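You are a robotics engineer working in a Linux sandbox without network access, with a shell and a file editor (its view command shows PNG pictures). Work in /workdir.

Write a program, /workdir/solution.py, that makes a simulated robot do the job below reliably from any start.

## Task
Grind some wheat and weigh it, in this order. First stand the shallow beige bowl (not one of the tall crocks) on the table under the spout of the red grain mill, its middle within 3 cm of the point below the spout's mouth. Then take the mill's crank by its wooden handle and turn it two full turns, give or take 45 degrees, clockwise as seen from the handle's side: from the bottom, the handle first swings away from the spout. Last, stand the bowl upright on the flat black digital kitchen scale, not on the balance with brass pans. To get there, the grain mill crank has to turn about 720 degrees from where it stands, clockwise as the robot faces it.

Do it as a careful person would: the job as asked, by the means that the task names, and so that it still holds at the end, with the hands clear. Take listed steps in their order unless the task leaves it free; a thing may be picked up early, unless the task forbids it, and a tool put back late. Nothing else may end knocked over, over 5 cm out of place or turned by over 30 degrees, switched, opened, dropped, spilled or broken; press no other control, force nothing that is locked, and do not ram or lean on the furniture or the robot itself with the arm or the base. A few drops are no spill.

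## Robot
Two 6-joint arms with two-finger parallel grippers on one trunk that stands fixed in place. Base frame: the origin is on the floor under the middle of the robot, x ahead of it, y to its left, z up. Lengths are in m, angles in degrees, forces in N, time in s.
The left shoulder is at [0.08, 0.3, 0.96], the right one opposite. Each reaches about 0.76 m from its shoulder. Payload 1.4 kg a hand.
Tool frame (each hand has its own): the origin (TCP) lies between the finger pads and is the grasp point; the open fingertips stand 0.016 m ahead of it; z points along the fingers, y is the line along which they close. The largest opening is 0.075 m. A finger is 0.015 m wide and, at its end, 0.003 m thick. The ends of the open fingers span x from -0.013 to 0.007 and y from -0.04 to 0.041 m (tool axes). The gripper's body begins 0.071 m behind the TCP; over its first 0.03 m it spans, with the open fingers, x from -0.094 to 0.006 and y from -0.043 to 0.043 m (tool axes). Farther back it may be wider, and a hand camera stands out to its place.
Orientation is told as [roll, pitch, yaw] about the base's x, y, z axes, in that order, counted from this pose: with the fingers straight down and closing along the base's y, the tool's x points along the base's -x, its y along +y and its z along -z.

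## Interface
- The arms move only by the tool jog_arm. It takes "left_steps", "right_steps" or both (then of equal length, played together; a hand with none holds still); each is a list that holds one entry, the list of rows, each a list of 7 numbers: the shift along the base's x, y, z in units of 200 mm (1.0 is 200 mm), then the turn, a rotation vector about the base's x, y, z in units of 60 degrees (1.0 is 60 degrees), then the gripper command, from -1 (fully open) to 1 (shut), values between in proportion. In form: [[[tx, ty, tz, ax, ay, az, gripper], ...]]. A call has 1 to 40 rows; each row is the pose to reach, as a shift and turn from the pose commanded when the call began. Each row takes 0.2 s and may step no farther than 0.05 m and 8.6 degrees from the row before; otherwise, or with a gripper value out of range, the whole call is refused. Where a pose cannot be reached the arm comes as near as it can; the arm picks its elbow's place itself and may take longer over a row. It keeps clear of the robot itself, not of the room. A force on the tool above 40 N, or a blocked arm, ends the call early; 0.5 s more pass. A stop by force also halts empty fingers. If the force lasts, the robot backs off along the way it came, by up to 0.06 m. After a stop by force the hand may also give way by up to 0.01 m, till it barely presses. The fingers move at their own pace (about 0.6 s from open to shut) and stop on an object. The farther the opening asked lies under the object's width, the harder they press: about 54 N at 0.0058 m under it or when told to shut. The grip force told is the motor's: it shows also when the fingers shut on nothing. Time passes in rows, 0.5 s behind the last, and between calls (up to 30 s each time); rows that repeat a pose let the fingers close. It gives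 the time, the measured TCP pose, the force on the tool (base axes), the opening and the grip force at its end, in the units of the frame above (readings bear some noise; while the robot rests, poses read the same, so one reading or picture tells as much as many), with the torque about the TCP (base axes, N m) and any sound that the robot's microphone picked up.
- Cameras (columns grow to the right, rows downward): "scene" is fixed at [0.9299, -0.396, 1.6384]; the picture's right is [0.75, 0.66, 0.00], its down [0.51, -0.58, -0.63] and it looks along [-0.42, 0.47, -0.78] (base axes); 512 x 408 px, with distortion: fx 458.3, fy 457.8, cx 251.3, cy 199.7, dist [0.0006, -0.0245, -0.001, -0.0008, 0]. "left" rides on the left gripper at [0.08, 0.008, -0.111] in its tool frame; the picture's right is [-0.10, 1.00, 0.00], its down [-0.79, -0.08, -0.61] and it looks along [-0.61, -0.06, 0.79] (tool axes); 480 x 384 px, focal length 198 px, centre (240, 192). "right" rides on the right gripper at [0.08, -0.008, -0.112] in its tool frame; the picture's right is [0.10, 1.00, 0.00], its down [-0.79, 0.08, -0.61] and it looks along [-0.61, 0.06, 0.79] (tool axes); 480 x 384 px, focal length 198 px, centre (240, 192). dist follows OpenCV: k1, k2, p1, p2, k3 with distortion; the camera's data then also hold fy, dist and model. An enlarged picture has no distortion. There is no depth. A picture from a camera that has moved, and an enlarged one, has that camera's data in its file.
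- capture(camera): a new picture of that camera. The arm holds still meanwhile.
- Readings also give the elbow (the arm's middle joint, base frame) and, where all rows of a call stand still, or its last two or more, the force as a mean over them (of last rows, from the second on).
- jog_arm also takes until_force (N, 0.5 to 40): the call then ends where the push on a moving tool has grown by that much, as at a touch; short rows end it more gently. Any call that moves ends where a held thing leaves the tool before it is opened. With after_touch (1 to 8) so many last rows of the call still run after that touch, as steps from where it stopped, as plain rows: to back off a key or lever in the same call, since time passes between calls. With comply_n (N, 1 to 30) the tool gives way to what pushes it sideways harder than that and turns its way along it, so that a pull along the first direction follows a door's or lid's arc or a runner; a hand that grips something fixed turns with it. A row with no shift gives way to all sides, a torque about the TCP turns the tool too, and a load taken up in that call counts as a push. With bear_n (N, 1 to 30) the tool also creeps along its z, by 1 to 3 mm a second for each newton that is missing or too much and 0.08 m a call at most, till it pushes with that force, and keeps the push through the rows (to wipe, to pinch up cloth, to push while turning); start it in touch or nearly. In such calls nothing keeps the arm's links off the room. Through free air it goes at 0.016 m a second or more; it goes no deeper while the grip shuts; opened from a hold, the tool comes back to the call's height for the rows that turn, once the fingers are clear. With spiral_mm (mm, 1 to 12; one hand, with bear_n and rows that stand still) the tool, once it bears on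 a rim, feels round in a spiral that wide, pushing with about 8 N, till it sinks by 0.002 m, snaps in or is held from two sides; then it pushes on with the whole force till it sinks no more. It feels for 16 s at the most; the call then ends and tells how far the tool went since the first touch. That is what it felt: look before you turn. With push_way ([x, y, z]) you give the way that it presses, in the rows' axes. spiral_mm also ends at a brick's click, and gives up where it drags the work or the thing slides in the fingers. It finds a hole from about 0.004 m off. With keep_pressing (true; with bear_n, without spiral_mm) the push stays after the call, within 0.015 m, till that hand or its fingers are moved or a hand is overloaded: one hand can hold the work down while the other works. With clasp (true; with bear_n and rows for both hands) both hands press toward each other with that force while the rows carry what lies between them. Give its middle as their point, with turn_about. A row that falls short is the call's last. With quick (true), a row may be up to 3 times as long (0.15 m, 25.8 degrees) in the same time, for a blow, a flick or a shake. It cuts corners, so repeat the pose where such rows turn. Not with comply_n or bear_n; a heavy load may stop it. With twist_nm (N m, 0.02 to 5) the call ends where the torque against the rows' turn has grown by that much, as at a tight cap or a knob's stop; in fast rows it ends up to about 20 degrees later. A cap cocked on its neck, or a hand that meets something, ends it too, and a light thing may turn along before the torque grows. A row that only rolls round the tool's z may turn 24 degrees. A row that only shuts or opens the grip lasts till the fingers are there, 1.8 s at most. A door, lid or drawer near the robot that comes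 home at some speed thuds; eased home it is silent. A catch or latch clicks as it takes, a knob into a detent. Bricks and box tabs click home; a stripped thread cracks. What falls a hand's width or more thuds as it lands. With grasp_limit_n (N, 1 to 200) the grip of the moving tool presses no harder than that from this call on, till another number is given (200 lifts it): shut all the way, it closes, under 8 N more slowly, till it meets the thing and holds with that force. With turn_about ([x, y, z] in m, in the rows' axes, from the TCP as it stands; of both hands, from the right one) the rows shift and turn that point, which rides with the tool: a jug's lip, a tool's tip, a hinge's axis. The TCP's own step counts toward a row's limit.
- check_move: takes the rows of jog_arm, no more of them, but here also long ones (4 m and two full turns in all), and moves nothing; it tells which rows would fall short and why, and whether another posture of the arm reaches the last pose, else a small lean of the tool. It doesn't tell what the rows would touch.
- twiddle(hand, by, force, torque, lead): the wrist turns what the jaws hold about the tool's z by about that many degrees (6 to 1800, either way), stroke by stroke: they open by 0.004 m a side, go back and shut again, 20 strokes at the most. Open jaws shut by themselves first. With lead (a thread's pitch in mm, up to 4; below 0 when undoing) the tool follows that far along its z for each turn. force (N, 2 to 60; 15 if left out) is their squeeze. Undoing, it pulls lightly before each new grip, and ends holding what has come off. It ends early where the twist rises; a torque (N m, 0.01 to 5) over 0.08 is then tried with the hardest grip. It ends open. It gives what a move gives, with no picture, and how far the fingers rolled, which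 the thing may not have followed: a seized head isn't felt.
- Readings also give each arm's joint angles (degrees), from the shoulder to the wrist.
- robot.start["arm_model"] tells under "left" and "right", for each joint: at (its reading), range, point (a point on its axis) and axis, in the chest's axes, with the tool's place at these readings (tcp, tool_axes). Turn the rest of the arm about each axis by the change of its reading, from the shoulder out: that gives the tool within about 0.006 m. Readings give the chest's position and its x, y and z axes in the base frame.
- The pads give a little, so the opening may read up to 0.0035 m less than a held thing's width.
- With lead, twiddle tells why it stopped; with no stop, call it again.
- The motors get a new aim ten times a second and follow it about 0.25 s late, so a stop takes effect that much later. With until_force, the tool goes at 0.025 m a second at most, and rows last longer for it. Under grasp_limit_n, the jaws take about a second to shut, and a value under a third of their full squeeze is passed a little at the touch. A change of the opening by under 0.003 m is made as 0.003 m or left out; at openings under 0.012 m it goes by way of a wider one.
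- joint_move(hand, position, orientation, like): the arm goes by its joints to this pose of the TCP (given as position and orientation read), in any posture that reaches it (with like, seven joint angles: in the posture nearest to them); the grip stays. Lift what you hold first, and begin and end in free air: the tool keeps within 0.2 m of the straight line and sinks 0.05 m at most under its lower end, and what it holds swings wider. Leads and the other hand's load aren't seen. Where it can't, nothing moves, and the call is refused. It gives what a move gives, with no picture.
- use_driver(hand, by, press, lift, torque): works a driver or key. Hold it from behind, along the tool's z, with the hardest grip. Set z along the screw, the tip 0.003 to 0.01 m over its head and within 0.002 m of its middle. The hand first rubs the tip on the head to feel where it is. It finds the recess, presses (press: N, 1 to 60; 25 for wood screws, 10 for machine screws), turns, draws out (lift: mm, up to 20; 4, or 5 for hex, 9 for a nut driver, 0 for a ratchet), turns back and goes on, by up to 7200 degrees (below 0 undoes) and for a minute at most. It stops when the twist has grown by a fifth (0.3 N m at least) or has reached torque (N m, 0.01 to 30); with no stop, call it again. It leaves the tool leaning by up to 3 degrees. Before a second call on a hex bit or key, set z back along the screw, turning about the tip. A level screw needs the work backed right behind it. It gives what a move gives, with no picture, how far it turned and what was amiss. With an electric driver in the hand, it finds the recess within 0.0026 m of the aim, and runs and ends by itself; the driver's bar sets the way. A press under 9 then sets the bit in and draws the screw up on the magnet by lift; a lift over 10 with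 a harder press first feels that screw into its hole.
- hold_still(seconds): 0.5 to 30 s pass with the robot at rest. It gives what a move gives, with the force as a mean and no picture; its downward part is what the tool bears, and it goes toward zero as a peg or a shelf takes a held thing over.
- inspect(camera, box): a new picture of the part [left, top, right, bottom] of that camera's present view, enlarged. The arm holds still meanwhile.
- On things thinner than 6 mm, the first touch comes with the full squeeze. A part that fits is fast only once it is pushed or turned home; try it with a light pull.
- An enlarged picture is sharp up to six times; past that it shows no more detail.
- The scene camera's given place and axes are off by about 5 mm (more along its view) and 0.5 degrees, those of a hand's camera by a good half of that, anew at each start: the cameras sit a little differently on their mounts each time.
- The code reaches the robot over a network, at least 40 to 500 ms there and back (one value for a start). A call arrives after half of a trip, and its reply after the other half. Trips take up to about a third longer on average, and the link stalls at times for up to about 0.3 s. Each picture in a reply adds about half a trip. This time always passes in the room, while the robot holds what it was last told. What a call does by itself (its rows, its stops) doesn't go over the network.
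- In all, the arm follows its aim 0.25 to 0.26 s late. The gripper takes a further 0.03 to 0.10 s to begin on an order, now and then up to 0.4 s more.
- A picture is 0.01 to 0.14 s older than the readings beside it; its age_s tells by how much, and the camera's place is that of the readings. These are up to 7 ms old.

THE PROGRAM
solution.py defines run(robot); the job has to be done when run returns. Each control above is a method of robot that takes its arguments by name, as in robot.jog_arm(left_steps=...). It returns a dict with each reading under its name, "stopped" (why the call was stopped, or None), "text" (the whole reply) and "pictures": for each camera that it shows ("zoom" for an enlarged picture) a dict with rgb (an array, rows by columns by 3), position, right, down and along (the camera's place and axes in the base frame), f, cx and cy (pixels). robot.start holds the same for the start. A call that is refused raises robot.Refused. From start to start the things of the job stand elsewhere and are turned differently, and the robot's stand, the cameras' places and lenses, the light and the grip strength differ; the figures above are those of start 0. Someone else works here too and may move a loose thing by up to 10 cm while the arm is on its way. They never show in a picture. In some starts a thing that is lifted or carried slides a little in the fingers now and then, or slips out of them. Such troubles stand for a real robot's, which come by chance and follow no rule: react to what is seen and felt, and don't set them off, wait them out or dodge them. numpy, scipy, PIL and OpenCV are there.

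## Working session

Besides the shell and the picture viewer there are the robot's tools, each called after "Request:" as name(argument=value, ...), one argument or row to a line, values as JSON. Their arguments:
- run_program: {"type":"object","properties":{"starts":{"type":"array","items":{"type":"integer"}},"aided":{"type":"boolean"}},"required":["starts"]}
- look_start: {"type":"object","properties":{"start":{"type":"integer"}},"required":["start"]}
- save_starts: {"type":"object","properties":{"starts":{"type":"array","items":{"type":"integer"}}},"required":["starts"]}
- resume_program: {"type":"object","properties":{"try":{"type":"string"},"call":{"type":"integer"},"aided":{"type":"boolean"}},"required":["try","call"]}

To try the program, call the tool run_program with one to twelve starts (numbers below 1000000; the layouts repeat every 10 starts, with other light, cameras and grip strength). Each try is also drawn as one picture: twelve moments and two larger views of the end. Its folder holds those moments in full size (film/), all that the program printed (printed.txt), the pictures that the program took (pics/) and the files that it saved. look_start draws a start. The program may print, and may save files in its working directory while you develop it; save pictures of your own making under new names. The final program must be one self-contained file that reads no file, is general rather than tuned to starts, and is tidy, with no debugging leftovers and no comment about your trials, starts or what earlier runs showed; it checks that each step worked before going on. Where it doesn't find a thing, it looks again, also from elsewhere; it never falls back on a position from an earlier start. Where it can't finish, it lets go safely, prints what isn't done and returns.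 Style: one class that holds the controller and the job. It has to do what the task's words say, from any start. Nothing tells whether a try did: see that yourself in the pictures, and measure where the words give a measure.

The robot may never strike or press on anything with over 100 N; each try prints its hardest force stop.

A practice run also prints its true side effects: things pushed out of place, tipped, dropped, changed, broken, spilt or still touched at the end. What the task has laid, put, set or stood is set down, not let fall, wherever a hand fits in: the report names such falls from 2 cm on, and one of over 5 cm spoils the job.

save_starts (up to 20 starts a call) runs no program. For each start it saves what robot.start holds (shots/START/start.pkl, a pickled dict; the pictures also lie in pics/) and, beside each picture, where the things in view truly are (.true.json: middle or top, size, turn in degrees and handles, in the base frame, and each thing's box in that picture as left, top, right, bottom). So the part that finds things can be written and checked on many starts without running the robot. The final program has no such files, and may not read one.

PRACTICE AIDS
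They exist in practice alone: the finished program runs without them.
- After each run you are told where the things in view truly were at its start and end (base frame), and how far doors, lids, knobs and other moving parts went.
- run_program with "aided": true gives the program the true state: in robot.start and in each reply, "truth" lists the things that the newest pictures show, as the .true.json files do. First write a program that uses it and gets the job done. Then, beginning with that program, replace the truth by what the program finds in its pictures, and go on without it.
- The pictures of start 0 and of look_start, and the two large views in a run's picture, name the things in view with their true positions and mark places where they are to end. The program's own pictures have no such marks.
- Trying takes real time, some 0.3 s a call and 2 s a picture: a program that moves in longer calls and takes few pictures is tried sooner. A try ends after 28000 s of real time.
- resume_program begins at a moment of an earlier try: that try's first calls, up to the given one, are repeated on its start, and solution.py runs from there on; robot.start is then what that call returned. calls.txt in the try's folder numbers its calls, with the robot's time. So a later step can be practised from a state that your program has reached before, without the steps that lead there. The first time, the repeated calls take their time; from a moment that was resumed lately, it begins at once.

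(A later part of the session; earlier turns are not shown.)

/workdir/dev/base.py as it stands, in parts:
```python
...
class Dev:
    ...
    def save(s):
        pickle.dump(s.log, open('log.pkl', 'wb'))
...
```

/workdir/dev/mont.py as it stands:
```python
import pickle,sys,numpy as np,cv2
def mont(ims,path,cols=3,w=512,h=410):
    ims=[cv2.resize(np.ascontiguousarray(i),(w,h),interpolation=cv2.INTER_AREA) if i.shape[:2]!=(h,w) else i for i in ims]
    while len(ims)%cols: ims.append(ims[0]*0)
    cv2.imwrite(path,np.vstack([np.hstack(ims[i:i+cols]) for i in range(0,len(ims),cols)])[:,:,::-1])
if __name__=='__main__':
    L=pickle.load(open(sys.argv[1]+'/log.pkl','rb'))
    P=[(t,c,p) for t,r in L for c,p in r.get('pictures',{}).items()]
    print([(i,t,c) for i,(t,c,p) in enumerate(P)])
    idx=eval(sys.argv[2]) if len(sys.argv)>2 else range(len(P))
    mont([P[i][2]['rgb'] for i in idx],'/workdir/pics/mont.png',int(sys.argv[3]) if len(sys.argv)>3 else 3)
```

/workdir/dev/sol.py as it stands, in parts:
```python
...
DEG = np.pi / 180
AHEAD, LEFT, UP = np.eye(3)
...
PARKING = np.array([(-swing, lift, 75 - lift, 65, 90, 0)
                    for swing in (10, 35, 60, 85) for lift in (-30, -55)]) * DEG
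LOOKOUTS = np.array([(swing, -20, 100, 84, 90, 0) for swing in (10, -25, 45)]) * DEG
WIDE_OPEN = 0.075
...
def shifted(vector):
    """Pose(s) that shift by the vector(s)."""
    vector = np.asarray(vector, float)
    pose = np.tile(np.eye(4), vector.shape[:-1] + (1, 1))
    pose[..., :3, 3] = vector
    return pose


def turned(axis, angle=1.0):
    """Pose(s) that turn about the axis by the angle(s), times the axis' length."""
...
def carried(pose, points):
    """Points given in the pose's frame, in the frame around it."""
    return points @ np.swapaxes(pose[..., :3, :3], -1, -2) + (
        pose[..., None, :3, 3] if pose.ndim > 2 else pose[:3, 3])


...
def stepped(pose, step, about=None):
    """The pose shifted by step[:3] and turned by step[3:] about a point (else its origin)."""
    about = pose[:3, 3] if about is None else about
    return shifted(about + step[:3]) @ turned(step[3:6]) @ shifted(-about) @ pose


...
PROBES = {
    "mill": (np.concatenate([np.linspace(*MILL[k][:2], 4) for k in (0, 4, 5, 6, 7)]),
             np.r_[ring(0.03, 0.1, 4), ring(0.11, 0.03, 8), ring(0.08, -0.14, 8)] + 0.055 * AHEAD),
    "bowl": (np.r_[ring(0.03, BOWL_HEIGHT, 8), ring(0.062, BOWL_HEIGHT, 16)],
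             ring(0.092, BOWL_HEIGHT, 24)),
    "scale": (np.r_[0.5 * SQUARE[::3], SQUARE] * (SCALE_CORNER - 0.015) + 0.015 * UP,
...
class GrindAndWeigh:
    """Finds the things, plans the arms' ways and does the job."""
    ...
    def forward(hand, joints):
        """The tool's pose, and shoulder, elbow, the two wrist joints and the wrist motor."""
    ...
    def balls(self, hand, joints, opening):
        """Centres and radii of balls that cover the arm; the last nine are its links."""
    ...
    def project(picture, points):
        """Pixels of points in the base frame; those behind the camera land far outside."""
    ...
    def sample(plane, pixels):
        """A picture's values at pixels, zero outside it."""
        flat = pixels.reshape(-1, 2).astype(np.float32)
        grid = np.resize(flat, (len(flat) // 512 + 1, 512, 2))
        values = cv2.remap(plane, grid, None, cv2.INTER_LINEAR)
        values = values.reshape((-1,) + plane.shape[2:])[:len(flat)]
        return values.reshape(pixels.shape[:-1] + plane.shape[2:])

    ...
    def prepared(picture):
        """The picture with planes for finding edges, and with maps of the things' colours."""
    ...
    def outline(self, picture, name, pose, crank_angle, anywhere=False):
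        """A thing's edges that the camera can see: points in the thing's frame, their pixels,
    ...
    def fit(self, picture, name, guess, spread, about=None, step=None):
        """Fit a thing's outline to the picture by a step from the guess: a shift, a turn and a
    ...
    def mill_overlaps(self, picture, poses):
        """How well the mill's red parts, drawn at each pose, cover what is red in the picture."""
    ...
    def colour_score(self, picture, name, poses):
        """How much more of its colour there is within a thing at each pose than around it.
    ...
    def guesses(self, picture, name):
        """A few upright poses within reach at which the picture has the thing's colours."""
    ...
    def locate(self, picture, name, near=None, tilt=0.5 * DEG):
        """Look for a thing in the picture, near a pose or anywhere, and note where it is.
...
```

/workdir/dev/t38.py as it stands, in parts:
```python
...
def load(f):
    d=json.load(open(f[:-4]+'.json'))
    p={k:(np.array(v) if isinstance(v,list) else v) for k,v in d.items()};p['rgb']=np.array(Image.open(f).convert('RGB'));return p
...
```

View /workdir/runs/044_start143/film.png

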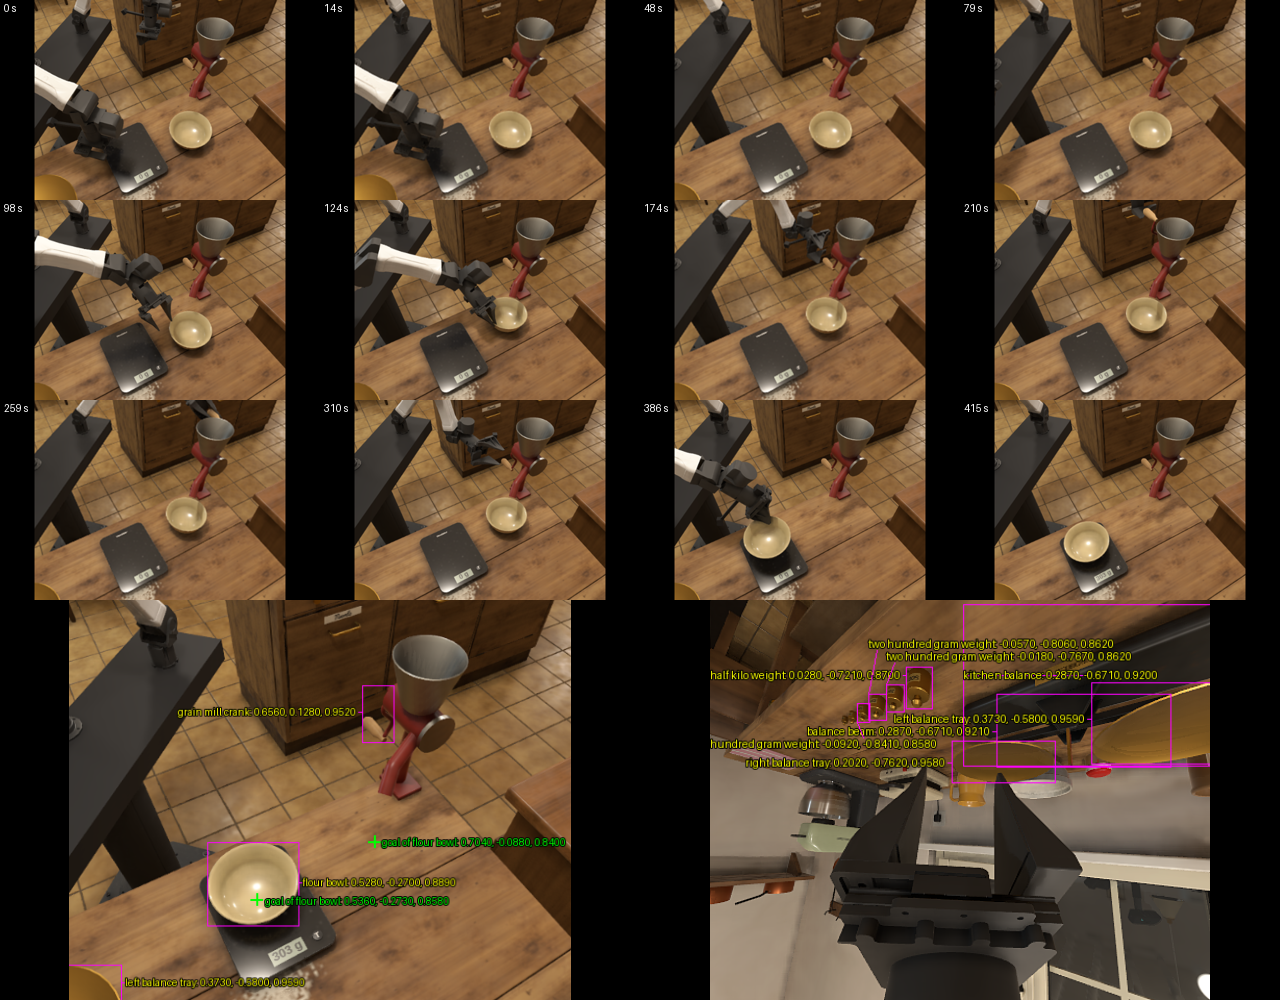

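```bash
cd /workdir/dev; export OMP_NUM_THREADS=1; python spout2.py $(cd ../runs; ls -d 044_*); for s in 143 146 149; do grep -v -E 'jog_arm$|capture$' ../runs/044_start$s/calls.txt | head; ls ../runs/044_start$s/pics | grep png | tr '\n' ' '; echo; done; cat wrap.py | head -60
```

```text
044_start140 camera offset mm [-8. -5.] mill goal seen-true mm [8. 6.]
   to spout mm: 000:75 001:75 002:75 003:75 014:75 033:1 045:4 053:4 072:4 088:4 104:4 132:4 139:4 163:127 170:127 184:330 187:308 195:302
044_start141 camera offset mm [1. 3.] mill goal seen-true mm [ 2. -1.]
   to spout mm: 000:84 001:85 002:84 003:85 014:85 028:18 038:17 046:11 067:4 076:5 083:5 098:5 114:5 131:5 148:5 159:5 164:5 178:317 181:294 189:294
044_start142 camera offset mm [-6. -5.] mill goal seen-true mm [7. 4.]
   to spout mm: 000:261 001:261 002:261 003:261 014:262 034:9 046:2 056:8 065:8 084:8 102:8 118:8 135:8 153:8 168:8 183:8 199:8 212:8 223:299 226:309 233:312
044_start143 camera offset mm [-4. -6.] mill goal seen-true mm [5. 1.]
   to spout mm: 037:70 054:9 063:14 070:14 086:14 101:14 117:14 131:14 142:14 161:243 164:254 172:253
044_start144 camera offset mm [ -9. -10.] mill goal seen-true mm [3. 6.]
   to spout mm: 000:248 001:248 002:248 003:248 017:248 050:17 061:8 070:15 077:15 094:15 111:15 128:15 142:15 153:15 166:211 169:245 175:247
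044_start145 camera offset mm [4. 4.] mill goal seen-true mm [-1. -3.]
   to spout mm: 000:238 001:238 002:238 003:238 016:240 036:7 044:2 052:2 073:2 090:2 107:2 119:2 130:2 141:301 144:311 149:310
044_start146 camera offset mm [-3. -2.] mill goal seen-true mm [3. 1.]
   to spout mm: 000:229 001:229 002:229 003:229 018:229 034:4 044:12 052:12 068:12 089:12 103:12 120:12 135:12 146:12 159:287 162:304 169:304
044_start147 camera offset mm [-6. -5.] mill goal seen-true mm [6. 4.]
   to spout mm: 000:198 001:198 002:198 003:198 014:198 036:5 046:11 055:11 073:11 089:11 105:11 118:11 129:11 143:283 146:288 153:283
044_start148 camera offset mm [-4. -6.] mill goal seen-true mm [7. 5.]
   to spout mm: 000:71 001:71 002:71 003:71 015:71 035:9 047:4 054:4 074:4 091:4 105:4 136:4 142:4 167:131 201:303
044_start149 camera offset mm [ 4. -7.] mill goal seen-true mm [-1.  4.]
   to spout mm: 000:171 001:171 002:171 003:171 014:171 045:16 057:9 067:10 074:10 087:10 103:10 123:10 141:10 155:10 167:10 178:10 193:359 196:319 204:319
000_left.png 000_right.png 000_scene.png 001_scene.png 002_scene.png 013_scene.png 019_left.png 030_right.png 031_scene.png 037_scene.png 038_right.png 054_scene.png 063_scene.png 070_scene.png 071_left.png 082_left.png 086_scene.png 087_left.png 097_left.png 101_scene.png 102_left.png 113_left.png 117_scene.png 118_left.png 130_left.png 131_scene.png 142_scene.png 143_right.png 161_scene.png 164_scene.png 172_scene.png 
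000_left.png 000_right.png 000_scene.png 001_scene.png 002_scene.png 003_scene.png 018_scene.png 019_right.png 034_scene.png 044_scene.png 052_scene.png 053_left.png 064_left.png 068_scene.png 069_left.png 084_left.png 089_scene.png 090_left.png 099_left.png 103_scene.png 104_left.png 115_left.png 120_scene.png 121_left.png 134_left.png 135_scene.png 146_scene.png 147_right.png 159_scene.png 162_scene.png 169_scene.png 
000_left.png 000_right.png 000_scene.png 001_scene.png 002_scene.png 003_scene.png 014_scene.png 015_right.png 022_right.png 045_scene.png 057_scene.png 067_scene.png 074_scene.png 075_left.png 084_left.png 087_scene.png 088_left.png 099_left.png 103_scene.png 104_left.png 119_left.png 123_scene.png 124_left.png 137_left.png 141_scene.png 142_left.png 151_left.png 155_scene.png 156_left.png 166_left.png 167_scene.png 178_scene.png 179_right.png 193_scene.png 196_scene.png 204_scene.png 


# ---- dev logging only
import pickle, time, traceback
np.set_printoptions(suppress=True, linewidth=200, precision=3)
MM = np.array([1e3] * 3 + [1 / DEG] * 4)
class Spy:
    def __init__(s, robot): s.r = robot; s.start = robot.start; s.Refused = robot.Refused; s.job = None; s.n = 0
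    def jog_arm(s, **kw):
        rep = s.r.jog_arm(**kw); s.n += 1; s.last = rep
        extra = [f'{k}={v}' for k, v in rep.items() if 'reach' in k or 'sound' in k or 'heard' in k]
        if rep['stopped'] or extra: print('   !! call', s.n, rep['stopped'], extra)
        return rep
    def capture(s, **kw):
        rep = s.r.capture(**kw); s.n += 1; s.truth = rep.get('truth', []); return rep
class Logged(GrindAndWeigh):
    depth = 0; log = []
    def state(s, h):
        d = difference(s.aim[h], s.read_pose(h)) * MM[:6]
        return f"P{s.read_pose(h)[:3,3]} off{d.round().astype(int)} F{np.round(s.reading[h+'_contact_force']).astype(int)} w{s.reading[h+'_grip_width']} f{s.reading[h+'_finger_force']}"
    def picture(s, camera):
        p = super().picture(camera)
        s.log.append(dict(camera=camera, n=s.robot.n, pic={k: v for k, v in p.items() if k not in ('planes', 'mill', 'bowl', 'scale', 'brass', 'gripper')}, reading={k: v for k, v in s.reading.items() if k not in ('pictures', 'truth')},
                          things=dict(s.things), error=dict(s.error), opening=dict(s.opening), crank=s.crank_angle, truth=s.robot.truth))
        tr = {t['name']: t for t in s.robot.truth}; txt = ''
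        if 'flour bowl' in tr: txt += f" bowl {tr['flour bowl']['centre']} tilt {tr['flour bowl']['tilt']}"
        if 'grain mill crank' in tr: txt += f" crank {tr['grain mill crank']['now']}"
        print('  ' * s.depth + f'[pic {len(s.log)-1} call {s.robot.n} {camera}]{txt}')
        return p
    def peek(s, label, hand, r=0.14):
        p = s.robot.start['pictures']['scene']; c = s.whereabouts(hand)[:3, 3]; u = s.project(p, c); d = r * p['f'] / np.linalg.norm(c - p['position'])
        u = np.clip(u, d, np.array(p['rgb'].shape[1::-1]) - d - 1)
        rep = s.robot.r.inspect(camera='scene', box=[int(u[0] - d), int(u[1] - d * .8), int(u[0] + d), int(u[1] + d * .8)]); s.robot.n += 1
        tr = {t['name']: t for t in rep.get('truth', [])}.get('flour bowl', {})
        print('PEEK', label, tr.get('centre'), 'tilt', tr.get('tilt'), s.state(hand), 'call', s.robot.n)
    moves = []
    def play(s, hand, poses, *a, **k):
        q0 = s.read_joints(hand); a0 = s.inverse(hand, s.aim[hand])[0]; r = super().play(hand, poses, *a, **k)
        s.moves.append((hand, s.robot.n, a0, s.inverse(hand, np.array(poses))[0], q0, s.read_joints(hand), s.reading[hand + '_grip_width'], r)); return r
    def measure(s, picture, name, doubt):
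        m, st = super().measure(picture, name, doubt); print('  ' * s.depth + f'measure {name} {m:.2f} {(st*MM).round(1)}'); s.log[-1]['fit'] = (name, m, st); return m, st
    def fit(s, *a, **k):
        r = super().fit(*a, **k); s.last_match = max(s.last_match, r[0]); return r
    def locate(s, picture, name, *a, **k):
        s.last_match = 0
        ok = super().locate(picture, name, *a, **k)
        print('  ' * s.depth + f'locate {name} {"near" if a else k or "any"} ' + (f'{s.things[name][:3,3]} tilt {np.degrees(np.arccos(min(1,s.things[name][2,2]))):.0f} match {s.last_match:.2f}' if ok else 'NO'))
        if ok: s.log[-1].setdefault('found', {})[name] = s.things[name]
        return ok
def logged(name, show):
    f = getattr(GrindAndWeigh, name)
    def g(s, *a, **k):
        if name == 'park' and a[0] in s.parked: return
        if show == 'enter': print('  ' * s.depth + f'> {name}', *[x for x in a if isinstance(x, (str, float, np.integer))])
        s.depth += 1
        try: r = f(s, *a, **k)
        finally: s.depth -= 1
        if show != 'enter': print('  ' * s.depth + f"{name} {show(s, a, r)} (call {s.robot.n}, t {s.reading['t']})")
        return r
    setattr(Logged, name, g)
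```

```bash
cd /workdir/dev; export OMP_NUM_THREADS=1; head -40 ../runs/044_start143/calls.txt | tr '\n' ';'; cat > t44.py <<'EOF'
import sys,glob,json,pickle,types
from PIL import Image
from sol import *
from t38 import load
np.set_printoptions(suppress=True,precision=3,linewidth=200)
run='044_start143'
j=GrindAndWeigh(types.SimpleNamespace(start=pickle.load(open('/workdir/shots/3/start.pkl','rb'))))
j.hidden=lambda p,pts,px: np.zeros(len(pts),bool)
ims=[]
spread = np.array([0.02, 0.02, 0.015, .5*DEG, .5*DEG, 10 * DEG, 2 * DEG])
for n in ('001','002','013','031','037'):
    p=j.prepared(load(f'/workdir/runs/{run}/pics/{n}_scene.png'))
    K=4
    im=cv2.resize(p['rgb'],None,fx=K,fy=K,interpolation=cv2.INTER_CUBIC)
    print(n,p['position'])
    for i,g in enumerate(j.guesses(p,'mill')):
        m,st=j.fit(p,'mill',g,spread);f=stepped(g,st)
        print('  ',g[:3,3],np.degrees(np.arctan2(g[1,0],g[0,0])).round(),'->',f[:3,3],np.degrees(np.arctan2(f[1,0],f[0,0])).round(),f'match {m:.2f} colour {j.colour_score(p,"mill",f):.2f}')
        if i==0:
            for q in j.outline(p,'mill',f,0)[1]: cv2.circle(im,tuple(int(v) for v in (q+.5)*K),1,(0,255,0),-1)
    T=shifted([.689,.112,1.04])@turned(UP,-45*DEG);m,st=j.fit(p,'mill',T,spread);f=stepped(T,st)
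    print('   from truth',f[:3,3],np.degrees(np.arctan2(f[1,0],f[0,0])).round(),f'match {m:.2f} colour {j.colour_score(p,"mill",f):.2f}',j.mill_overlaps(p,np.array([f,j.guesses(p,'mill')[0]])))
    c=(j.project(p,T[:3,3])*K).astype(int)
    if n in('001','037'):
        crop=lambda a:a[max(0,c[1]-330):c[1]+400,max(0,c[0]-200):c[0]+260]
        ims.append(crop(im))
        if n=='001': ims.append(crop(cv2.resize(np.dstack([p['mill']*255]*3).astype(np.uint8),None,fx=K,fy=K)))
Image.fromarray(np.hstack(ims)).save('/workdir/pics/o143.png')
EOF
python t44.py
```

```text
1 0.3 s capture;2 1.9 s capture;3 8.7 s jog_arm;4 14.4 s jog_arm;5 19.0 s jog_arm;6 24.8 s jog_arm;7 30.5 s jog_arm;8 35.1 s jog_arm;9 35.5 s capture;10 42.0 s jog_arm;11 47.7 s jog_arm;12 51.5 s jog_arm;13 52.0 s capture;14 58.4 s jog_arm;15 64.2 s jog_arm;16 67.9 s jog_arm;17 73.7 s jog_arm;18 79.4 s jog_arm;19 83.2 s jog_arm;20 83.6 s capture;21 84.5 s capture;22 86.7 s jog_arm;23 92.5 s jog_arm;24 98.0 s jog_arm;25 98.5 s capture;26 99.2 s capture;27 101.1 s jog_arm;28 102.3 s jog_arm;29 105.0 s jog_arm;30 106.2 s jog_arm;31 107.7 s jog_arm;32 110.3 s jog_arm;33 111.4 s jog_arm;34 114.6 s jog_arm;35 117.9 s jog_arm;36 119.0 s jog_arm;37 122.7 s jog_arm;38 123.8 s jog_arm;39 124.3 s capture;40 125.9 s jog_arm;001 [ 0.736 -0.598  1.619]
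   [0.688 0.108 1.04 ] -44.0 -> [0.689 0.109 1.035] -45.0 match 0.93 colour 0.72
   [0.672 0.1   1.04 ] -28.0 -> [0.686 0.103 1.035] -39.0 match 0.66 colour 0.71
   [0.696 0.084 1.04 ] -52.0 -> [0.689 0.109 1.035] -45.0 match 0.93 colour 0.72
   [0.696 0.132 1.04 ] -44.0 -> [0.69  0.135 1.02 ] -44.0 match 0.55 colour 0.73
   [0.728 0.02  1.04 ] 100.0 -> [0.731 0.021 1.026] 93.0 match 0.49 colour 0.35
   from truth [0.689 0.109 1.035] -45.0 match 0.93 colour 0.72 [1084.867 1079.383]
002 [ 0.736 -0.598  1.619]
   [0.688 0.108 1.04 ] -44.0 -> [0.689 0.109 1.035] -45.0 match 0.94 colour 0.72
   [0.672 0.1   1.04 ] -28.0 -> [0.686 0.103 1.035] -39.0 match 0.67 colour 0.70
   [0.712 0.116 1.04 ] -52.0 -> [0.69  0.11  1.035] -45.0 match 0.88 colour 0.72
   [0.696 0.084 1.04 ] -52.0 -> [0.689 0.109 1.035] -45.0 match 0.94 colour 0.72
   [0.728 0.02  1.04 ] 100.0 -> [0.731 0.022 1.025] 94.0 match 0.48 colour 0.35
   from truth [0.689 0.109 1.035] -45.0 match 0.94 colour 0.72 [1082.881 1073.928]
013 [ 0.736 -0.598  1.619]
   [0.688 0.108 1.04 ] -44.0 -> [0.689 0.109 1.035] -45.0 match 0.94 colour 0.71
   [0.672 0.1   1.04 ] -28.0 -> [0.685 0.102 1.035] -39.0 match 0.67 colour 0.70
   [0.712 0.116 1.04 ] -52.0 -> [0.69  0.11  1.035] -45.0 match 0.86 colour 0.72
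   [0.696 0.084 1.04 ] -52.0 -> [0.689 0.109 1.035] -45.0 match 0.94 colour 0.71
   [0.728 0.02  1.04 ] 100.0 -> [0.731 0.023 1.024] 94.0 match 0.50 colour 0.35
   from truth [0.689 0.109 1.035] -45.0 match 0.94 colour 0.71 [1069.941 1064.838]
031 [ 0.736 -0.598  1.619]
   [0.688 0.108 1.04 ] -44.0 -> [0.689 0.109 1.035] -45.0 match 0.95 colour 0.71
   [0.672 0.1   1.04 ] -28.0 -> [0.686 0.103 1.035] -39.0 match 0.66 colour 0.71
   [0.712 0.116 1.04 ] -52.0 -> [0.69  0.11  1.035] -45.0 match 0.88 colour 0.72
   [0.696 0.084 1.04 ] -52.0 -> [0.689 0.109 1.035] -45.0 match 0.94 colour 0.71
   [0.728 0.02  1.04 ] 100.0 -> [0.73  0.023 1.024] 93.0 match 0.49 colour 0.35
   from truth [0.689 0.109 1.035] -45.0 match 0.94 colour 0.71 [1068.446 1057.12 ]
037 [ 0.736 -0.598  1.619]
   [0.688 0.108 1.04 ] -44.0 -> [0.689 0.109 1.035] -45.0 match 0.94 colour 0.72
   [0.672 0.092 1.04 ] -28.0 -> [0.685 0.102 1.035] -39.0 match 0.68 colour 0.70
   [0.712 0.116 1.04 ] -52.0 -> [0.69  0.11  1.035] -45.0 match 0.88 colour 0.72
   [0.696 0.084 1.04 ] -52.0 -> [0.689 0.109 1.035] -45.0 match 0.94 colour 0.72
   [0.728 0.02  1.04 ] 100.0 -> [0.731 0.022 1.025] 93.0 match 0.48 colour 0.35
   from truth [0.689 0.109 1.035] -45.0 match 0.94 colour 0.72 [1066.919 1054.317]
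```

View /workdir/pics/o143.png

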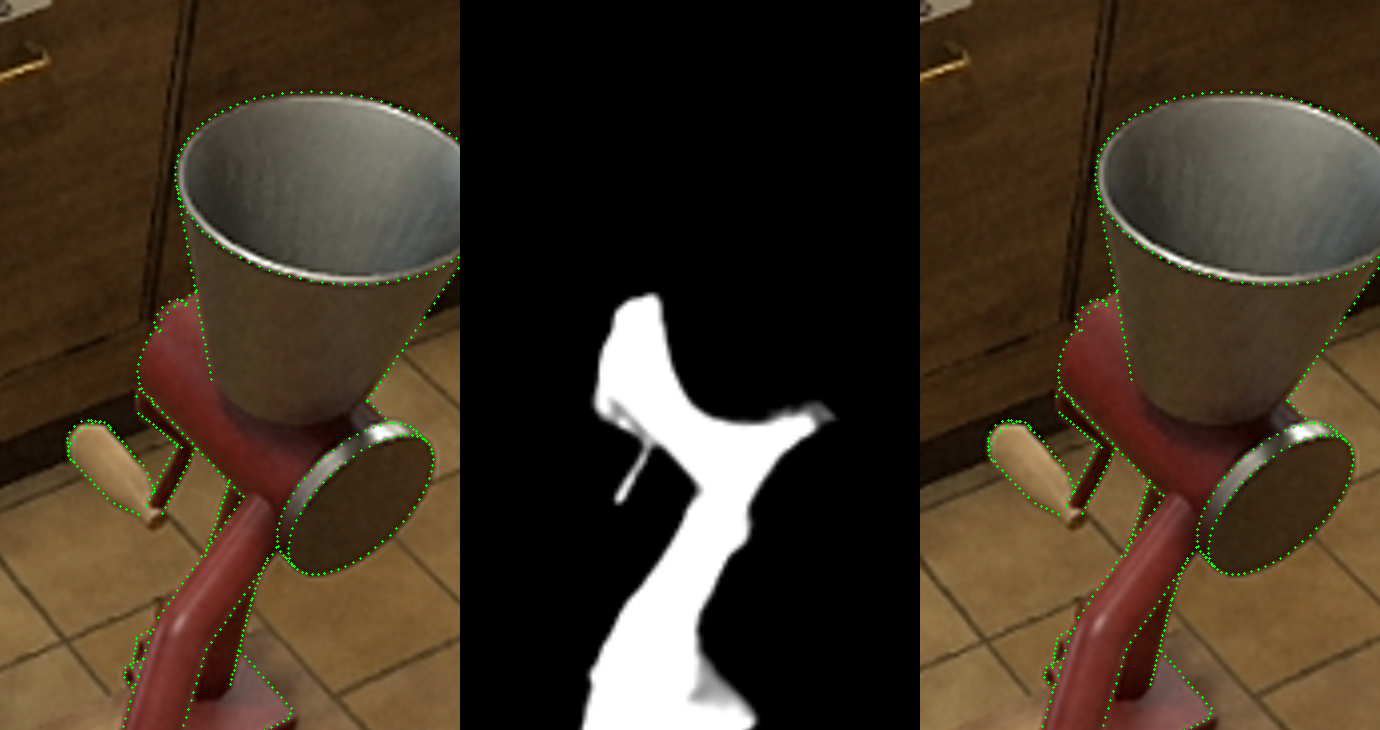

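```bash
cd /workdir/dev; export OMP_NUM_THREADS=1; cat > t45.py <<'EOF'
import sys,glob,json,pickle,types
from PIL import Image
from sol import *
from t38 import load
np.set_printoptions(suppress=True,precision=3,linewidth=200)
run='044_start143'
j=GrindAndWeigh(types.SimpleNamespace(start=pickle.load(open('/workdir/shots/3/start.pkl','rb'))))
j.hidden=lambda p,pts,px: np.zeros(len(pts),bool)
ims=[]
spread = np.array([0.02, 0.02, 0.015, .5*DEG, .5*DEG, 10 * DEG, 2 * DEG])
for n in ('002','013','037'):
    p=j.prepared(load(f'/workdir/runs/{run}/pics/{n}_scene.png'))
    if 'mill' not in j.things: j.locate(p,'mill')
    p['position']=p['position']+j.scene_shift
    K=1.5
    im=cv2.resize(p['rgb'],None,fx=K,fy=K,interpolation=cv2.INTER_CUBIC)
    for name,T in (('bowl',shifted([.725,-.15,.84])),('scale',shifted([.553,-.28,.84])@turned(UP,-45*DEG))):
      print(n,name)
      for i,g in enumerate(j.guesses(p,name)+[T]):
        m,st=j.fit(p,name,g,spread);f=stepped(g,st)
        print('  ',g[:3,3],f'{j.colour_score(p,name,g):.2f}','->',f[:3,3],np.degrees(np.arctan2(f[1,0],f[0,0])).round(),f'match {m:.2f} colour {j.colour_score(p,name,f):.2f}')
    if n=='013':
        ims+=[im,cv2.resize(np.dstack([p['bowl']*255,p['scale']*255,p['brass']*255]).astype(np.uint8),None,fx=K,fy=K)]
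        rgb = cv2.GaussianBlur(np.asarray(p["rgb"], np.float32), (0, 0), 1.0)
        r,g,b=np.moveaxis(np.log(rgb+8),2,0)
        for k,pts in enumerate(PROBES['bowl']):
            px=j.project(p,carried(shifted([.725,-.15,.84]),pts))
            for nm,pl in (('red',r-g),('yel',g-b),('light',(r+g+b)/3)): print(k,nm,np.percentile(j.sample(pl,px),[10,50,90]))
Image.fromarray(np.hstack(ims)).save('/workdir/pics/o143.png')
EOF
python t45.py
```

```text
002 bowl
   [ 0.304 -0.34   0.84 ] 0.54 -> [ 0.298 -0.333  0.836] 1.0 match 0.31 colour 0.51
   [ 0.472 -0.404  0.84 ] 0.46 -> [ 0.465 -0.415  0.835] -2.0 match 0.32 colour 0.36
   [ 0.464 -0.38   0.84 ] 0.42 -> [ 0.475 -0.389  0.843] -0.0 match 0.38 colour 0.40
   [ 0.312 -0.316  0.84 ] 0.40 -> [ 0.305 -0.319  0.84 ] 5.0 match 0.25 colour 0.48
   [ 0.504 -0.404  0.84 ] 0.40 -> [ 0.51  -0.418  0.855] -0.0 match 0.28 colour 0.28
   [ 0.725 -0.15   0.84 ] 0.30 -> [ 0.725 -0.149  0.838] -1.0 match 0.92 colour 0.30
002 scale
   [ 0.56  -0.292  0.84 ] 0.64 -> [ 0.559 -0.287  0.849] 136.0 match 0.85 colour 0.59
   [ 0.512 -0.252  0.84 ] 0.56 -> [ 0.527 -0.254  0.843] 135.0 match 0.64 colour 0.56
   [ 0.528 -0.276  0.84 ] 0.56 -> [ 0.526 -0.281  0.825] 46.0 match 0.45 colour 0.52
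   [ 0.472 -0.244  0.84 ] 0.52 -> [ 0.47  -0.253  0.863] 165.0 match 0.32 colour 0.44
   [ 0.56  -0.276  0.84 ] 0.52 -> [ 0.552 -0.279  0.839] 135.0 match 0.86 colour 0.54
   [ 0.553 -0.28   0.84 ] 0.53 -> [ 0.552 -0.279  0.839] -45.0 match 0.86 colour 0.54
013 bowl
   [ 0.448 -0.412  0.84 ] 0.48 -> [ 0.46 -0.41  0.84] 0.0 match 0.25 colour 0.41
   [ 0.408 -0.348  0.84 ] 0.37 -> [ 0.41  -0.36   0.841] 0.0 match 0.20 colour 0.33
   [ 0.312 -0.316  0.84 ] 0.36 -> [ 0.311 -0.311  0.838] 5.0 match 0.23 colour 0.40
   [ 0.472 -0.404  0.84 ] 0.35 -> [ 0.463 -0.413  0.846] 1.0 match 0.20 colour 0.40
   [ 0.664 -0.204  0.84 ] 0.34 -> [ 0.672 -0.193  0.84 ] -1.0 match 0.32 colour 0.26
   [ 0.725 -0.15   0.84 ] 0.28 -> [ 0.725 -0.149  0.838] -1.0 match 0.92 colour 0.28
013 scale
   [ 0.56  -0.292  0.84 ] 0.78 -> [ 0.559 -0.287  0.849] 135.0 match 0.95 colour 0.74
   [ 0.528 -0.276  0.84 ] 0.70 -> [ 0.53  -0.304  0.878] 46.0 match 0.55 colour 0.65
   [ 0.544 -0.252  0.84 ] 0.63 -> [ 0.571 -0.264  0.879] 44.0 match 0.59 colour 0.64
   [ 0.568 -0.268  0.84 ] 0.63 -> [ 0.559 -0.287  0.849] 135.0 match 0.95 colour 0.74
   [ 0.528 -0.26   0.84 ] 0.61 -> [ 0.528 -0.271  0.847] 70.0 match 0.13 colour 0.57
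   [ 0.553 -0.28   0.84 ] 0.70 -> [ 0.552 -0.279  0.838] -45.0 match 0.97 colour 0.69
0 red [0.084 0.095 0.112]
0 yel [0.303 0.336 0.37 ]
0 light [4.902 5.009 5.118]
1 red [0.23  0.247 0.292]
1 yel [0.342 0.379 0.436]
1 light [3.695 4.734 4.806]
037 bowl
   [ 0.448 -0.412  0.84 ] 0.47 -> [ 0.46  -0.409  0.839] 0.0 match 0.24 colour 0.42
   [ 0.656 -0.188  0.84 ] 0.41 -> [ 0.671 -0.193  0.84 ] 1.0 match 0.36 colour 0.06
   [ 0.312 -0.316  0.84 ] 0.40 -> [ 0.309 -0.308  0.839] 7.0 match 0.21 colour 0.37
   [ 0.472 -0.156  0.84 ] 0.36 -> [ 0.469 -0.158  0.852] -1.0 match 0.21 colour 0.30
   [ 0.424 -0.396  0.84 ] 0.36 -> [ 0.42  -0.41   0.841] 0.0 match 0.09 colour 0.25
   [ 0.725 -0.15   0.84 ] 0.33 -> [ 0.725 -0.149  0.838] -1.0 match 0.89 colour 0.35
037 scale
   [ 0.56  -0.292  0.84 ] 0.82 -> [ 0.559 -0.287  0.848] 135.0 match 0.96 colour 0.76
   [ 0.52  -0.292  0.84 ] 0.69 -> [ 0.53  -0.305  0.88 ] 46.0 match 0.54 colour 0.64
   [ 0.552 -0.252  0.84 ] 0.68 -> [ 0.576 -0.269  0.892] 44.0 match 0.63 colour 0.56
   [ 0.568 -0.268  0.84 ] 0.63 -> [ 0.559 -0.287  0.848] 135.0 match 0.95 colour 0.76
   [ 0.528 -0.276  0.84 ] 0.61 -> [ 0.536 -0.288  0.869] 73.0 match 0.15 colour 0.46
   [ 0.553 -0.28   0.84 ] 0.68 -> [ 0.552 -0.279  0.838] -45.0 match 0.96 colour 0.67
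```

View /workdir/pics/o143.png

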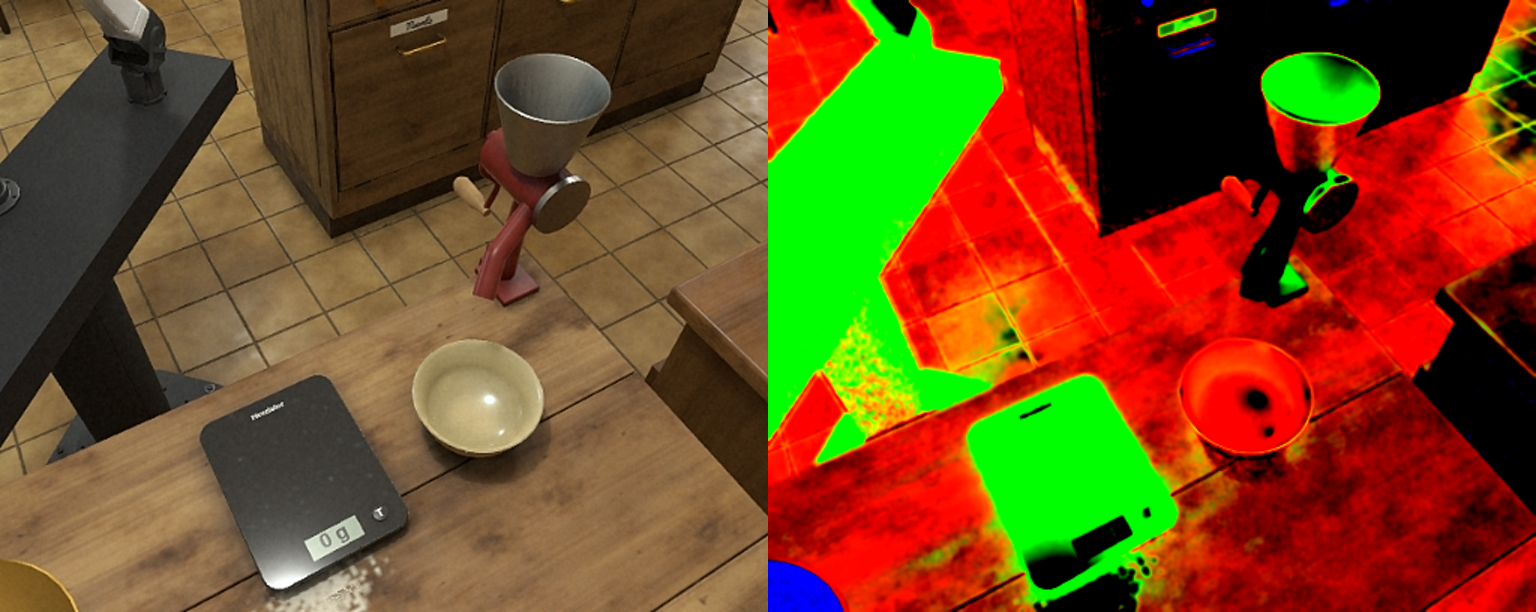

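```bash
cd /workdir/dev; export OMP_NUM_THREADS=1; cat > colours.py <<'EOF'
# builds /tmp/scenes.pkl: first scene picture of every start with truth of its layout
import sys,glob,json,pickle,types,os
from sol import *
from t38 import load
def truth(lay):
    true={}
    for k in range(lay,80,10):
        for n in ('scene','left','right'):
            for t in json.load(open(f'/workdir/shots/{k}/pics/000_{n}.true.json'))['things']: true.setdefault(t['name'],t)
    return true
T={l:truth(l) for l in range(10)}
files={}
for f in glob.glob('/workdir/shots/*/pics/000_scene.png'): files[int(f.split('/')[3])]=f
for f in glob.glob('/workdir/runs/*_start*/pics/000_scene.png'):
    files.setdefault(int(f.split('/')[3].split('start')[1]),f)
out={}
for s,f in sorted(files.items()):
    t=T[s%10];k=t['grain mill crank'];sc=t['kitchen scale'];pan=t['kitchen scale pan']
    d=np.array(sc['centre'])-pan['top']
    out[s]=dict(pic=load(f),mill=shifted(k['pivot'])@turned(UP,np.arctan2(k['axis'][1],k['axis'][0])),
      bowl=shifted(t['flour bowl']['centre'][:2]+[.84]),scale=shifted(sc['centre'][:2]+[.84])@turned(UP,np.arctan2(d[1],d[0])))
pickle.dump(out,open('/tmp/scenes.pkl','wb'))
np.set_printoptions(suppress=True,precision=2,linewidth=200)
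G=GrindAndWeigh;rows=[]
for s,d in out.items():
    p=d['pic'];rgb=cv2.GaussianBlur(np.asarray(p["rgb"],np.float32),(0,0),1.0)
    r,g,b=np.moveaxis(np.log(rgb+8),2,0);pl=np.dstack([r-g,g-b,(r+g+b)/3]);row=[s]
    for name,k in (('bowl',0),('bowl',1),('scale',0),('mill',0)):
        row+=list(np.median(G.sample(pl,G.project(p,carried(d[name],PROBES[name][k]))),0))
    tab=np.mgrid[0.06:0.4:0.02,-0.7:0:0.02,-0.2:0.8].reshape(3,-1).T
    v=G.sample(pl,G.project(p,carried(d['mill'],tab)));row+=list(np.median(v[v[:,2]>0],0))
    rows.append(row)
rows=np.array(rows);print(len(rows))
for i,n in enumerate('bowl around scale mill table'.split()):
    print(n,*[np.percentile(rows[:,1+3*i+c],[0,5,50,95,100]) for c in range(3)])
for i,n in enumerate('bowl around scale mill'.split()):
    print(n,'- table',*[np.percentile(rows[:,1+3*i+c]-rows[:,13+c],[0,5,50,95,100]) for c in range(3)])
print('bowl-around',*[np.percentile(rows[:,1+c]-rows[:,4+c],[0,5,50,95,100]) for c in range(3)])
print(rows[np.argsort(rows[:,4])[:8]]);print(rows[np.argsort(-rows[:,1])[:5]])
EOF
python colours.py; python - <<'EOF'
from sol import *
np.set_printoptions(suppress=True,precision=2,linewidth=200)
import types,pickle
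j=GrindAndWeigh(types.SimpleNamespace(start=pickle.load(open('/workdir/shots/3/start.pkl','rb'))))
for name,Q in (('park',PARKING),('look',LOOKOUTS)):
  c,r=j.balls('right',Q,WIDE_OPEN);print(name,j.forward('right',Q)[0][:,:3,3].round(2).tolist(),(c[...,2]-r).min(1))
EOF
```

```text
119
bowl [0.1  0.15 0.18 0.22 0.38] [0.31 0.34 0.39 0.43 0.44] [3.94 4.77 5.   5.19 5.29]
around [0.25 0.29 0.36 0.4  0.45] [0.31 0.39 0.45 0.52 0.55] [3.72 4.19 4.53 4.7  4.88]
scale [0.03 0.09 0.13 0.18 0.22] [0.06 0.09 0.15 0.19 0.25] [3.67 3.75 4.02 4.27 4.55]
mill [0.39 0.61 0.81 0.92 0.97] [0.09 0.2  0.28 0.41 0.45] [3.65 3.74 4.03 4.32 4.45]
table [0.24 0.29 0.33 0.37 0.41] [0.31 0.37 0.43 0.48 0.52] [4.   4.4  4.56 4.76 4.83]
bowl - table [-0.18 -0.18 -0.15 -0.12  0.01] [-0.12 -0.09 -0.03 -0.    0.02] [-0.06  0.27  0.39  0.58  0.69]
around - table [-0.01  0.    0.03  0.05  0.07] [-0.06 -0.01  0.03  0.07  0.11] [-0.44 -0.29 -0.05  0.07  0.14]
scale - table [-0.24 -0.22 -0.2  -0.18 -0.16] [-0.34 -0.33 -0.28 -0.24 -0.23] [-0.85 -0.76 -0.54 -0.41 -0.04]
mill - table [0.04 0.28 0.48 0.58 0.62] [-0.24 -0.22 -0.14 -0.04  0.03] [-0.92 -0.76 -0.55 -0.29 -0.11]
bowl-around [-0.2  -0.2  -0.18 -0.14 -0.02] [-0.17 -0.13 -0.08 -0.01  0.02] [0.22 0.29 0.44 0.81 0.99]
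[[143.     0.1    0.34   5.01   0.25   0.38   4.69   0.03   0.08   4.15   0.67   0.14   4.32   0.24   0.35   4.62]
 [ 71.     0.12   0.38   5.07   0.26   0.42   4.66   0.06   0.14   4.14   0.82   0.29   3.86   0.27   0.41   4.68]
 [111.     0.14   0.32   4.84   0.28   0.31   4.51   0.08   0.07   4.08   0.67   0.09   4.19   0.28   0.31   4.53]
 [ 60.     0.16   0.34   5.13   0.28   0.36   4.88   0.11   0.1    4.27   0.81   0.15   4.29   0.27   0.35   4.81]
 [ 36.     0.14   0.4    4.82   0.28   0.41   4.44   0.07   0.15   4.     0.74   0.25   3.86   0.26   0.39   4.56]
 [ 61.     0.17   0.37   4.81   0.29   0.37   4.44   0.1    0.12   3.85   0.77   0.25   3.88   0.29   0.37   4.49]
 [131.     0.16   0.39   4.94   0.29   0.37   4.7    0.1    0.15   4.16   0.83   0.28   3.94   0.29   0.39   4.64]
 [ 41.     0.13   0.38   5.13   0.3    0.43   4.4    0.08   0.14   4.02   0.86   0.37   4.15   0.31   0.45   4.66]]
[[113.     0.38   0.35   3.94   0.4    0.34   3.72   0.13   0.12   3.75   0.81   0.38   3.75   0.36   0.4    4.  ]
 [147.     0.27   0.42   5.06   0.45   0.53   4.61   0.22   0.18   4.08   0.85   0.27   4.17   0.41   0.45   4.7 ]
 [ 42.     0.23   0.4    4.68   0.38   0.49   4.25   0.16   0.19   3.89   0.73   0.21   3.76   0.35   0.44   4.37]
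 [ 76.     0.23   0.41   4.86   0.4    0.43   4.44   0.17   0.17   4.05   0.85   0.24   3.99   0.37   0.43   4.56]
 [129.     0.23   0.44   4.8    0.39   0.49   4.46   0.17   0.19   3.8    0.74   0.27   4.04   0.36   0.44   4.49]]
park [[0.29, -0.34, 1.1], [0.2, -0.33, 1.02], [0.25, -0.43, 1.1], [0.18, -0.38, 1.02], [0.18, -0.5, 1.1], [0.13, -0.43, 1.02], [0.08, -0.53, 1.1], [0.07, -0.45, 1.02]] [1.08 1.   1.08 1.   1.08 1.   1.08 1.  ]
look [[0.24, -0.27, 1.07], [0.23, -0.38, 1.07], [0.19, -0.17, 1.07]] [1.05 1.05 1.05]
```

```bash
cd /workdir/dev; export OMP_NUM_THREADS=1; sed -n 60,120p wrap.py | cut -c1-220; ls ../runs/*/*.pkl | wc -l; ls ../runs/*/*.pkl | cut -d/ -f3 | tail -70 | tr '\n' ' '; cat replay.py | head -30
```

```text
    setattr(Logged, name, g)
for n in ('carry_bowl', 'stroke', 'bring_bowl', 'grind', 'draw_bowl'):
    if hasattr(GrindAndWeigh, n): logged(n, 'enter')
logged('move', lambda s, a, r: f'{a[0]} {r} ' + s.state(a[0]) + f' M{(difference(s.as_read(a[0], a[1][-1]), s.read_pose(a[0])) * MM[:6]).round().astype(int)}')
for n in ('go', 'park', 'grip', 'relax', 'set_down', 'hover', 'pinch'): logged(n, lambda s, a, r: f'{a[0]} {r} ' + s.state(a[0]))
logged('settle', lambda s, a, r: f'{r} miss {(difference(s.as_read(a[0], a[1]), s.read_pose(a[0])) * MM[:6]).round(1)}')
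logged('correct', lambda s, a, r: f'{r} shift {(s.error[a[0]][0][:3,3]*1e3).round(1)} turn {Rotation.from_matrix(s.error[a[0]][1][:3,:3]).as_rotvec(degrees=True).round(1)} crank {s.crank_angle/DEG:.1f}')
logged('plan_carry', lambda s, a, r: f'{a[0]} ease {r[0]:.2f} tip {(TIPPINGS[r[1]][[0,6,12,18]]/DEG).round()} style {STYLES[r[1][0]]} places {RIM_PLACES[r[1][0]]/DEG:.0f}..{RIM_PLACES[r[1][-1]]/DEG:.0f}')
logged('stopover', lambda s, a, r: f'{r}')
logged('plan_stroke', lambda s, a, r: f'{r[0]} to {r[2]/DEG:.0f}')
def run(robot):
    import io, contextlib
    job = Logged(Spy(robot)); job.log = []; job.moves = []; out = io.StringIO()
    with contextlib.redirect_stdout(out):
        try: MAIN(job)
        except Exception: print(traceback.format_exc())
    text = out.getvalue(); open('log.txt', 'w').write(text); lines = text.splitlines()
    print(' '.join(f'{k}:{text.count(k)}' for k in ('> carry', '> draw', '> stroke', 'correct False', '!!', ' NO', 'go left False', 'go right False', 'hover left False', 'hover right False')  if k in text))
    print(lines[-1][:1500])
    pickle.dump(job.log, open('log.pkl', 'wb')); pickle.dump(job.moves, open('moves.pkl', 'wb'))
MAIN = lambda job: job.work()
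129
015_start54 015_start54 016_start51 016_start51 016_start53 016_start53 016_start55 016_start55 016_start56 016_start56 018_start104 018_start104 024_start12 024_start12 025_start104 025_start104 025_start14 025_start14 025_start4 025_start4 025_start44 025_start44 025_start64 025_start64 026_start24 026_start24 026_start64 026_start64 026_start74 026_start74 029_start118 029_start118 030_start118 030_start118 036_start104 036_start104 036_start124 036_start124 036_start129 036_start129 036_start24 036_start24 036_start64 036_start64 040_start104 040_start104 040_start124 040_start124 040_start24 040_start24 040_start4 040_start4 040_start64 040_start64 041_start119 041_start119 041_start129 041_start129 041_start14 041_start14 041_start34 041_start34 041_start44 041_start44 041_start54 041_start54 041_start74 041_start74 041_start9 041_start9 # rebuild the job's state at a logged picture
import sys,pickle,types,time
from sol import *
from mont import mont
np.set_printoptions(suppress=True,linewidth=200,precision=3)
MM=np.array([1e3]*3+[1/DEG]*4)
_c={}
def log(run):
    if run not in _c: _c[run]=pickle.load(open(f'/workdir/runs/{run}/log.pkl','rb'))
    return _c[run]
def at(run,k):
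    e=log(run)[k];j=GrindAndWeigh(types.SimpleNamespace(start=e['reading']));j.things=dict(e['things']);j.error=dict(e['error']);j.opening=dict(e['opening']);j.crank_angle=e['crank']
    p=j.prepared(e['pic']);cam=e['camera']
    if cam!='scene': p['gripper']=j.gripper_mask(p,cam,j.whereabouts(cam))
    return j,p,e
def draw(j,p,im,name,T,col,S=1,ang=0):
    pts,px,n,m,share=j.outline(p,name,T,ang)
    if len(px)==0: return
    d,st=j.find_edges(p,px,n,2)
    for u,ok in zip(px,(abs(d)<1.3)&(st>0.045)): cv2.circle(im,tuple(((u+0.5)*S-0.5).round().astype(int)),1,col if ok or col!=(0,255,0) else (255,0,255),-1)
def show(run,k,S=2,refit=False,name=None):
    j,p,e=at(run,k);im=cv2.resize(p['rgb'],None,fx=S,fy=S,interpolation=cv2.INTER_CUBIC)
    if 'gripper' in p: im[cv2.resize(cv2.morphologyEx(p['gripper'],cv2.MORPH_GRADIENT,np.ones((2,2))),None,fx=S,fy=S)>.5]=(255,255,0)
    if 'fit' in e or name:
        if refit: name=name or e['fit'][0];m,st=j.measure(p,name,float(__import__("os").environ["REFIT"]));print(run,k,name,round(m,2),(st*MM).round(1))
        else: name,m,st=e['fit']
        draw(j,p,im,name,j.things[name],(0,128,255),S,j.crank_angle);draw(j,p,im,name,stepped(j.things[name],st,p['position']),(0,255,0),S,j.crank_angle+st[6])
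    for n,T in e.get('found',{}).items(): draw(j,p,im,n,T,(0,255,0),S,j.crank_angle)
    cv2.putText(im,f'{run} {k}',(5,25),0,.8,(255,255,255),2);return im
if __name__=='__main__':
```

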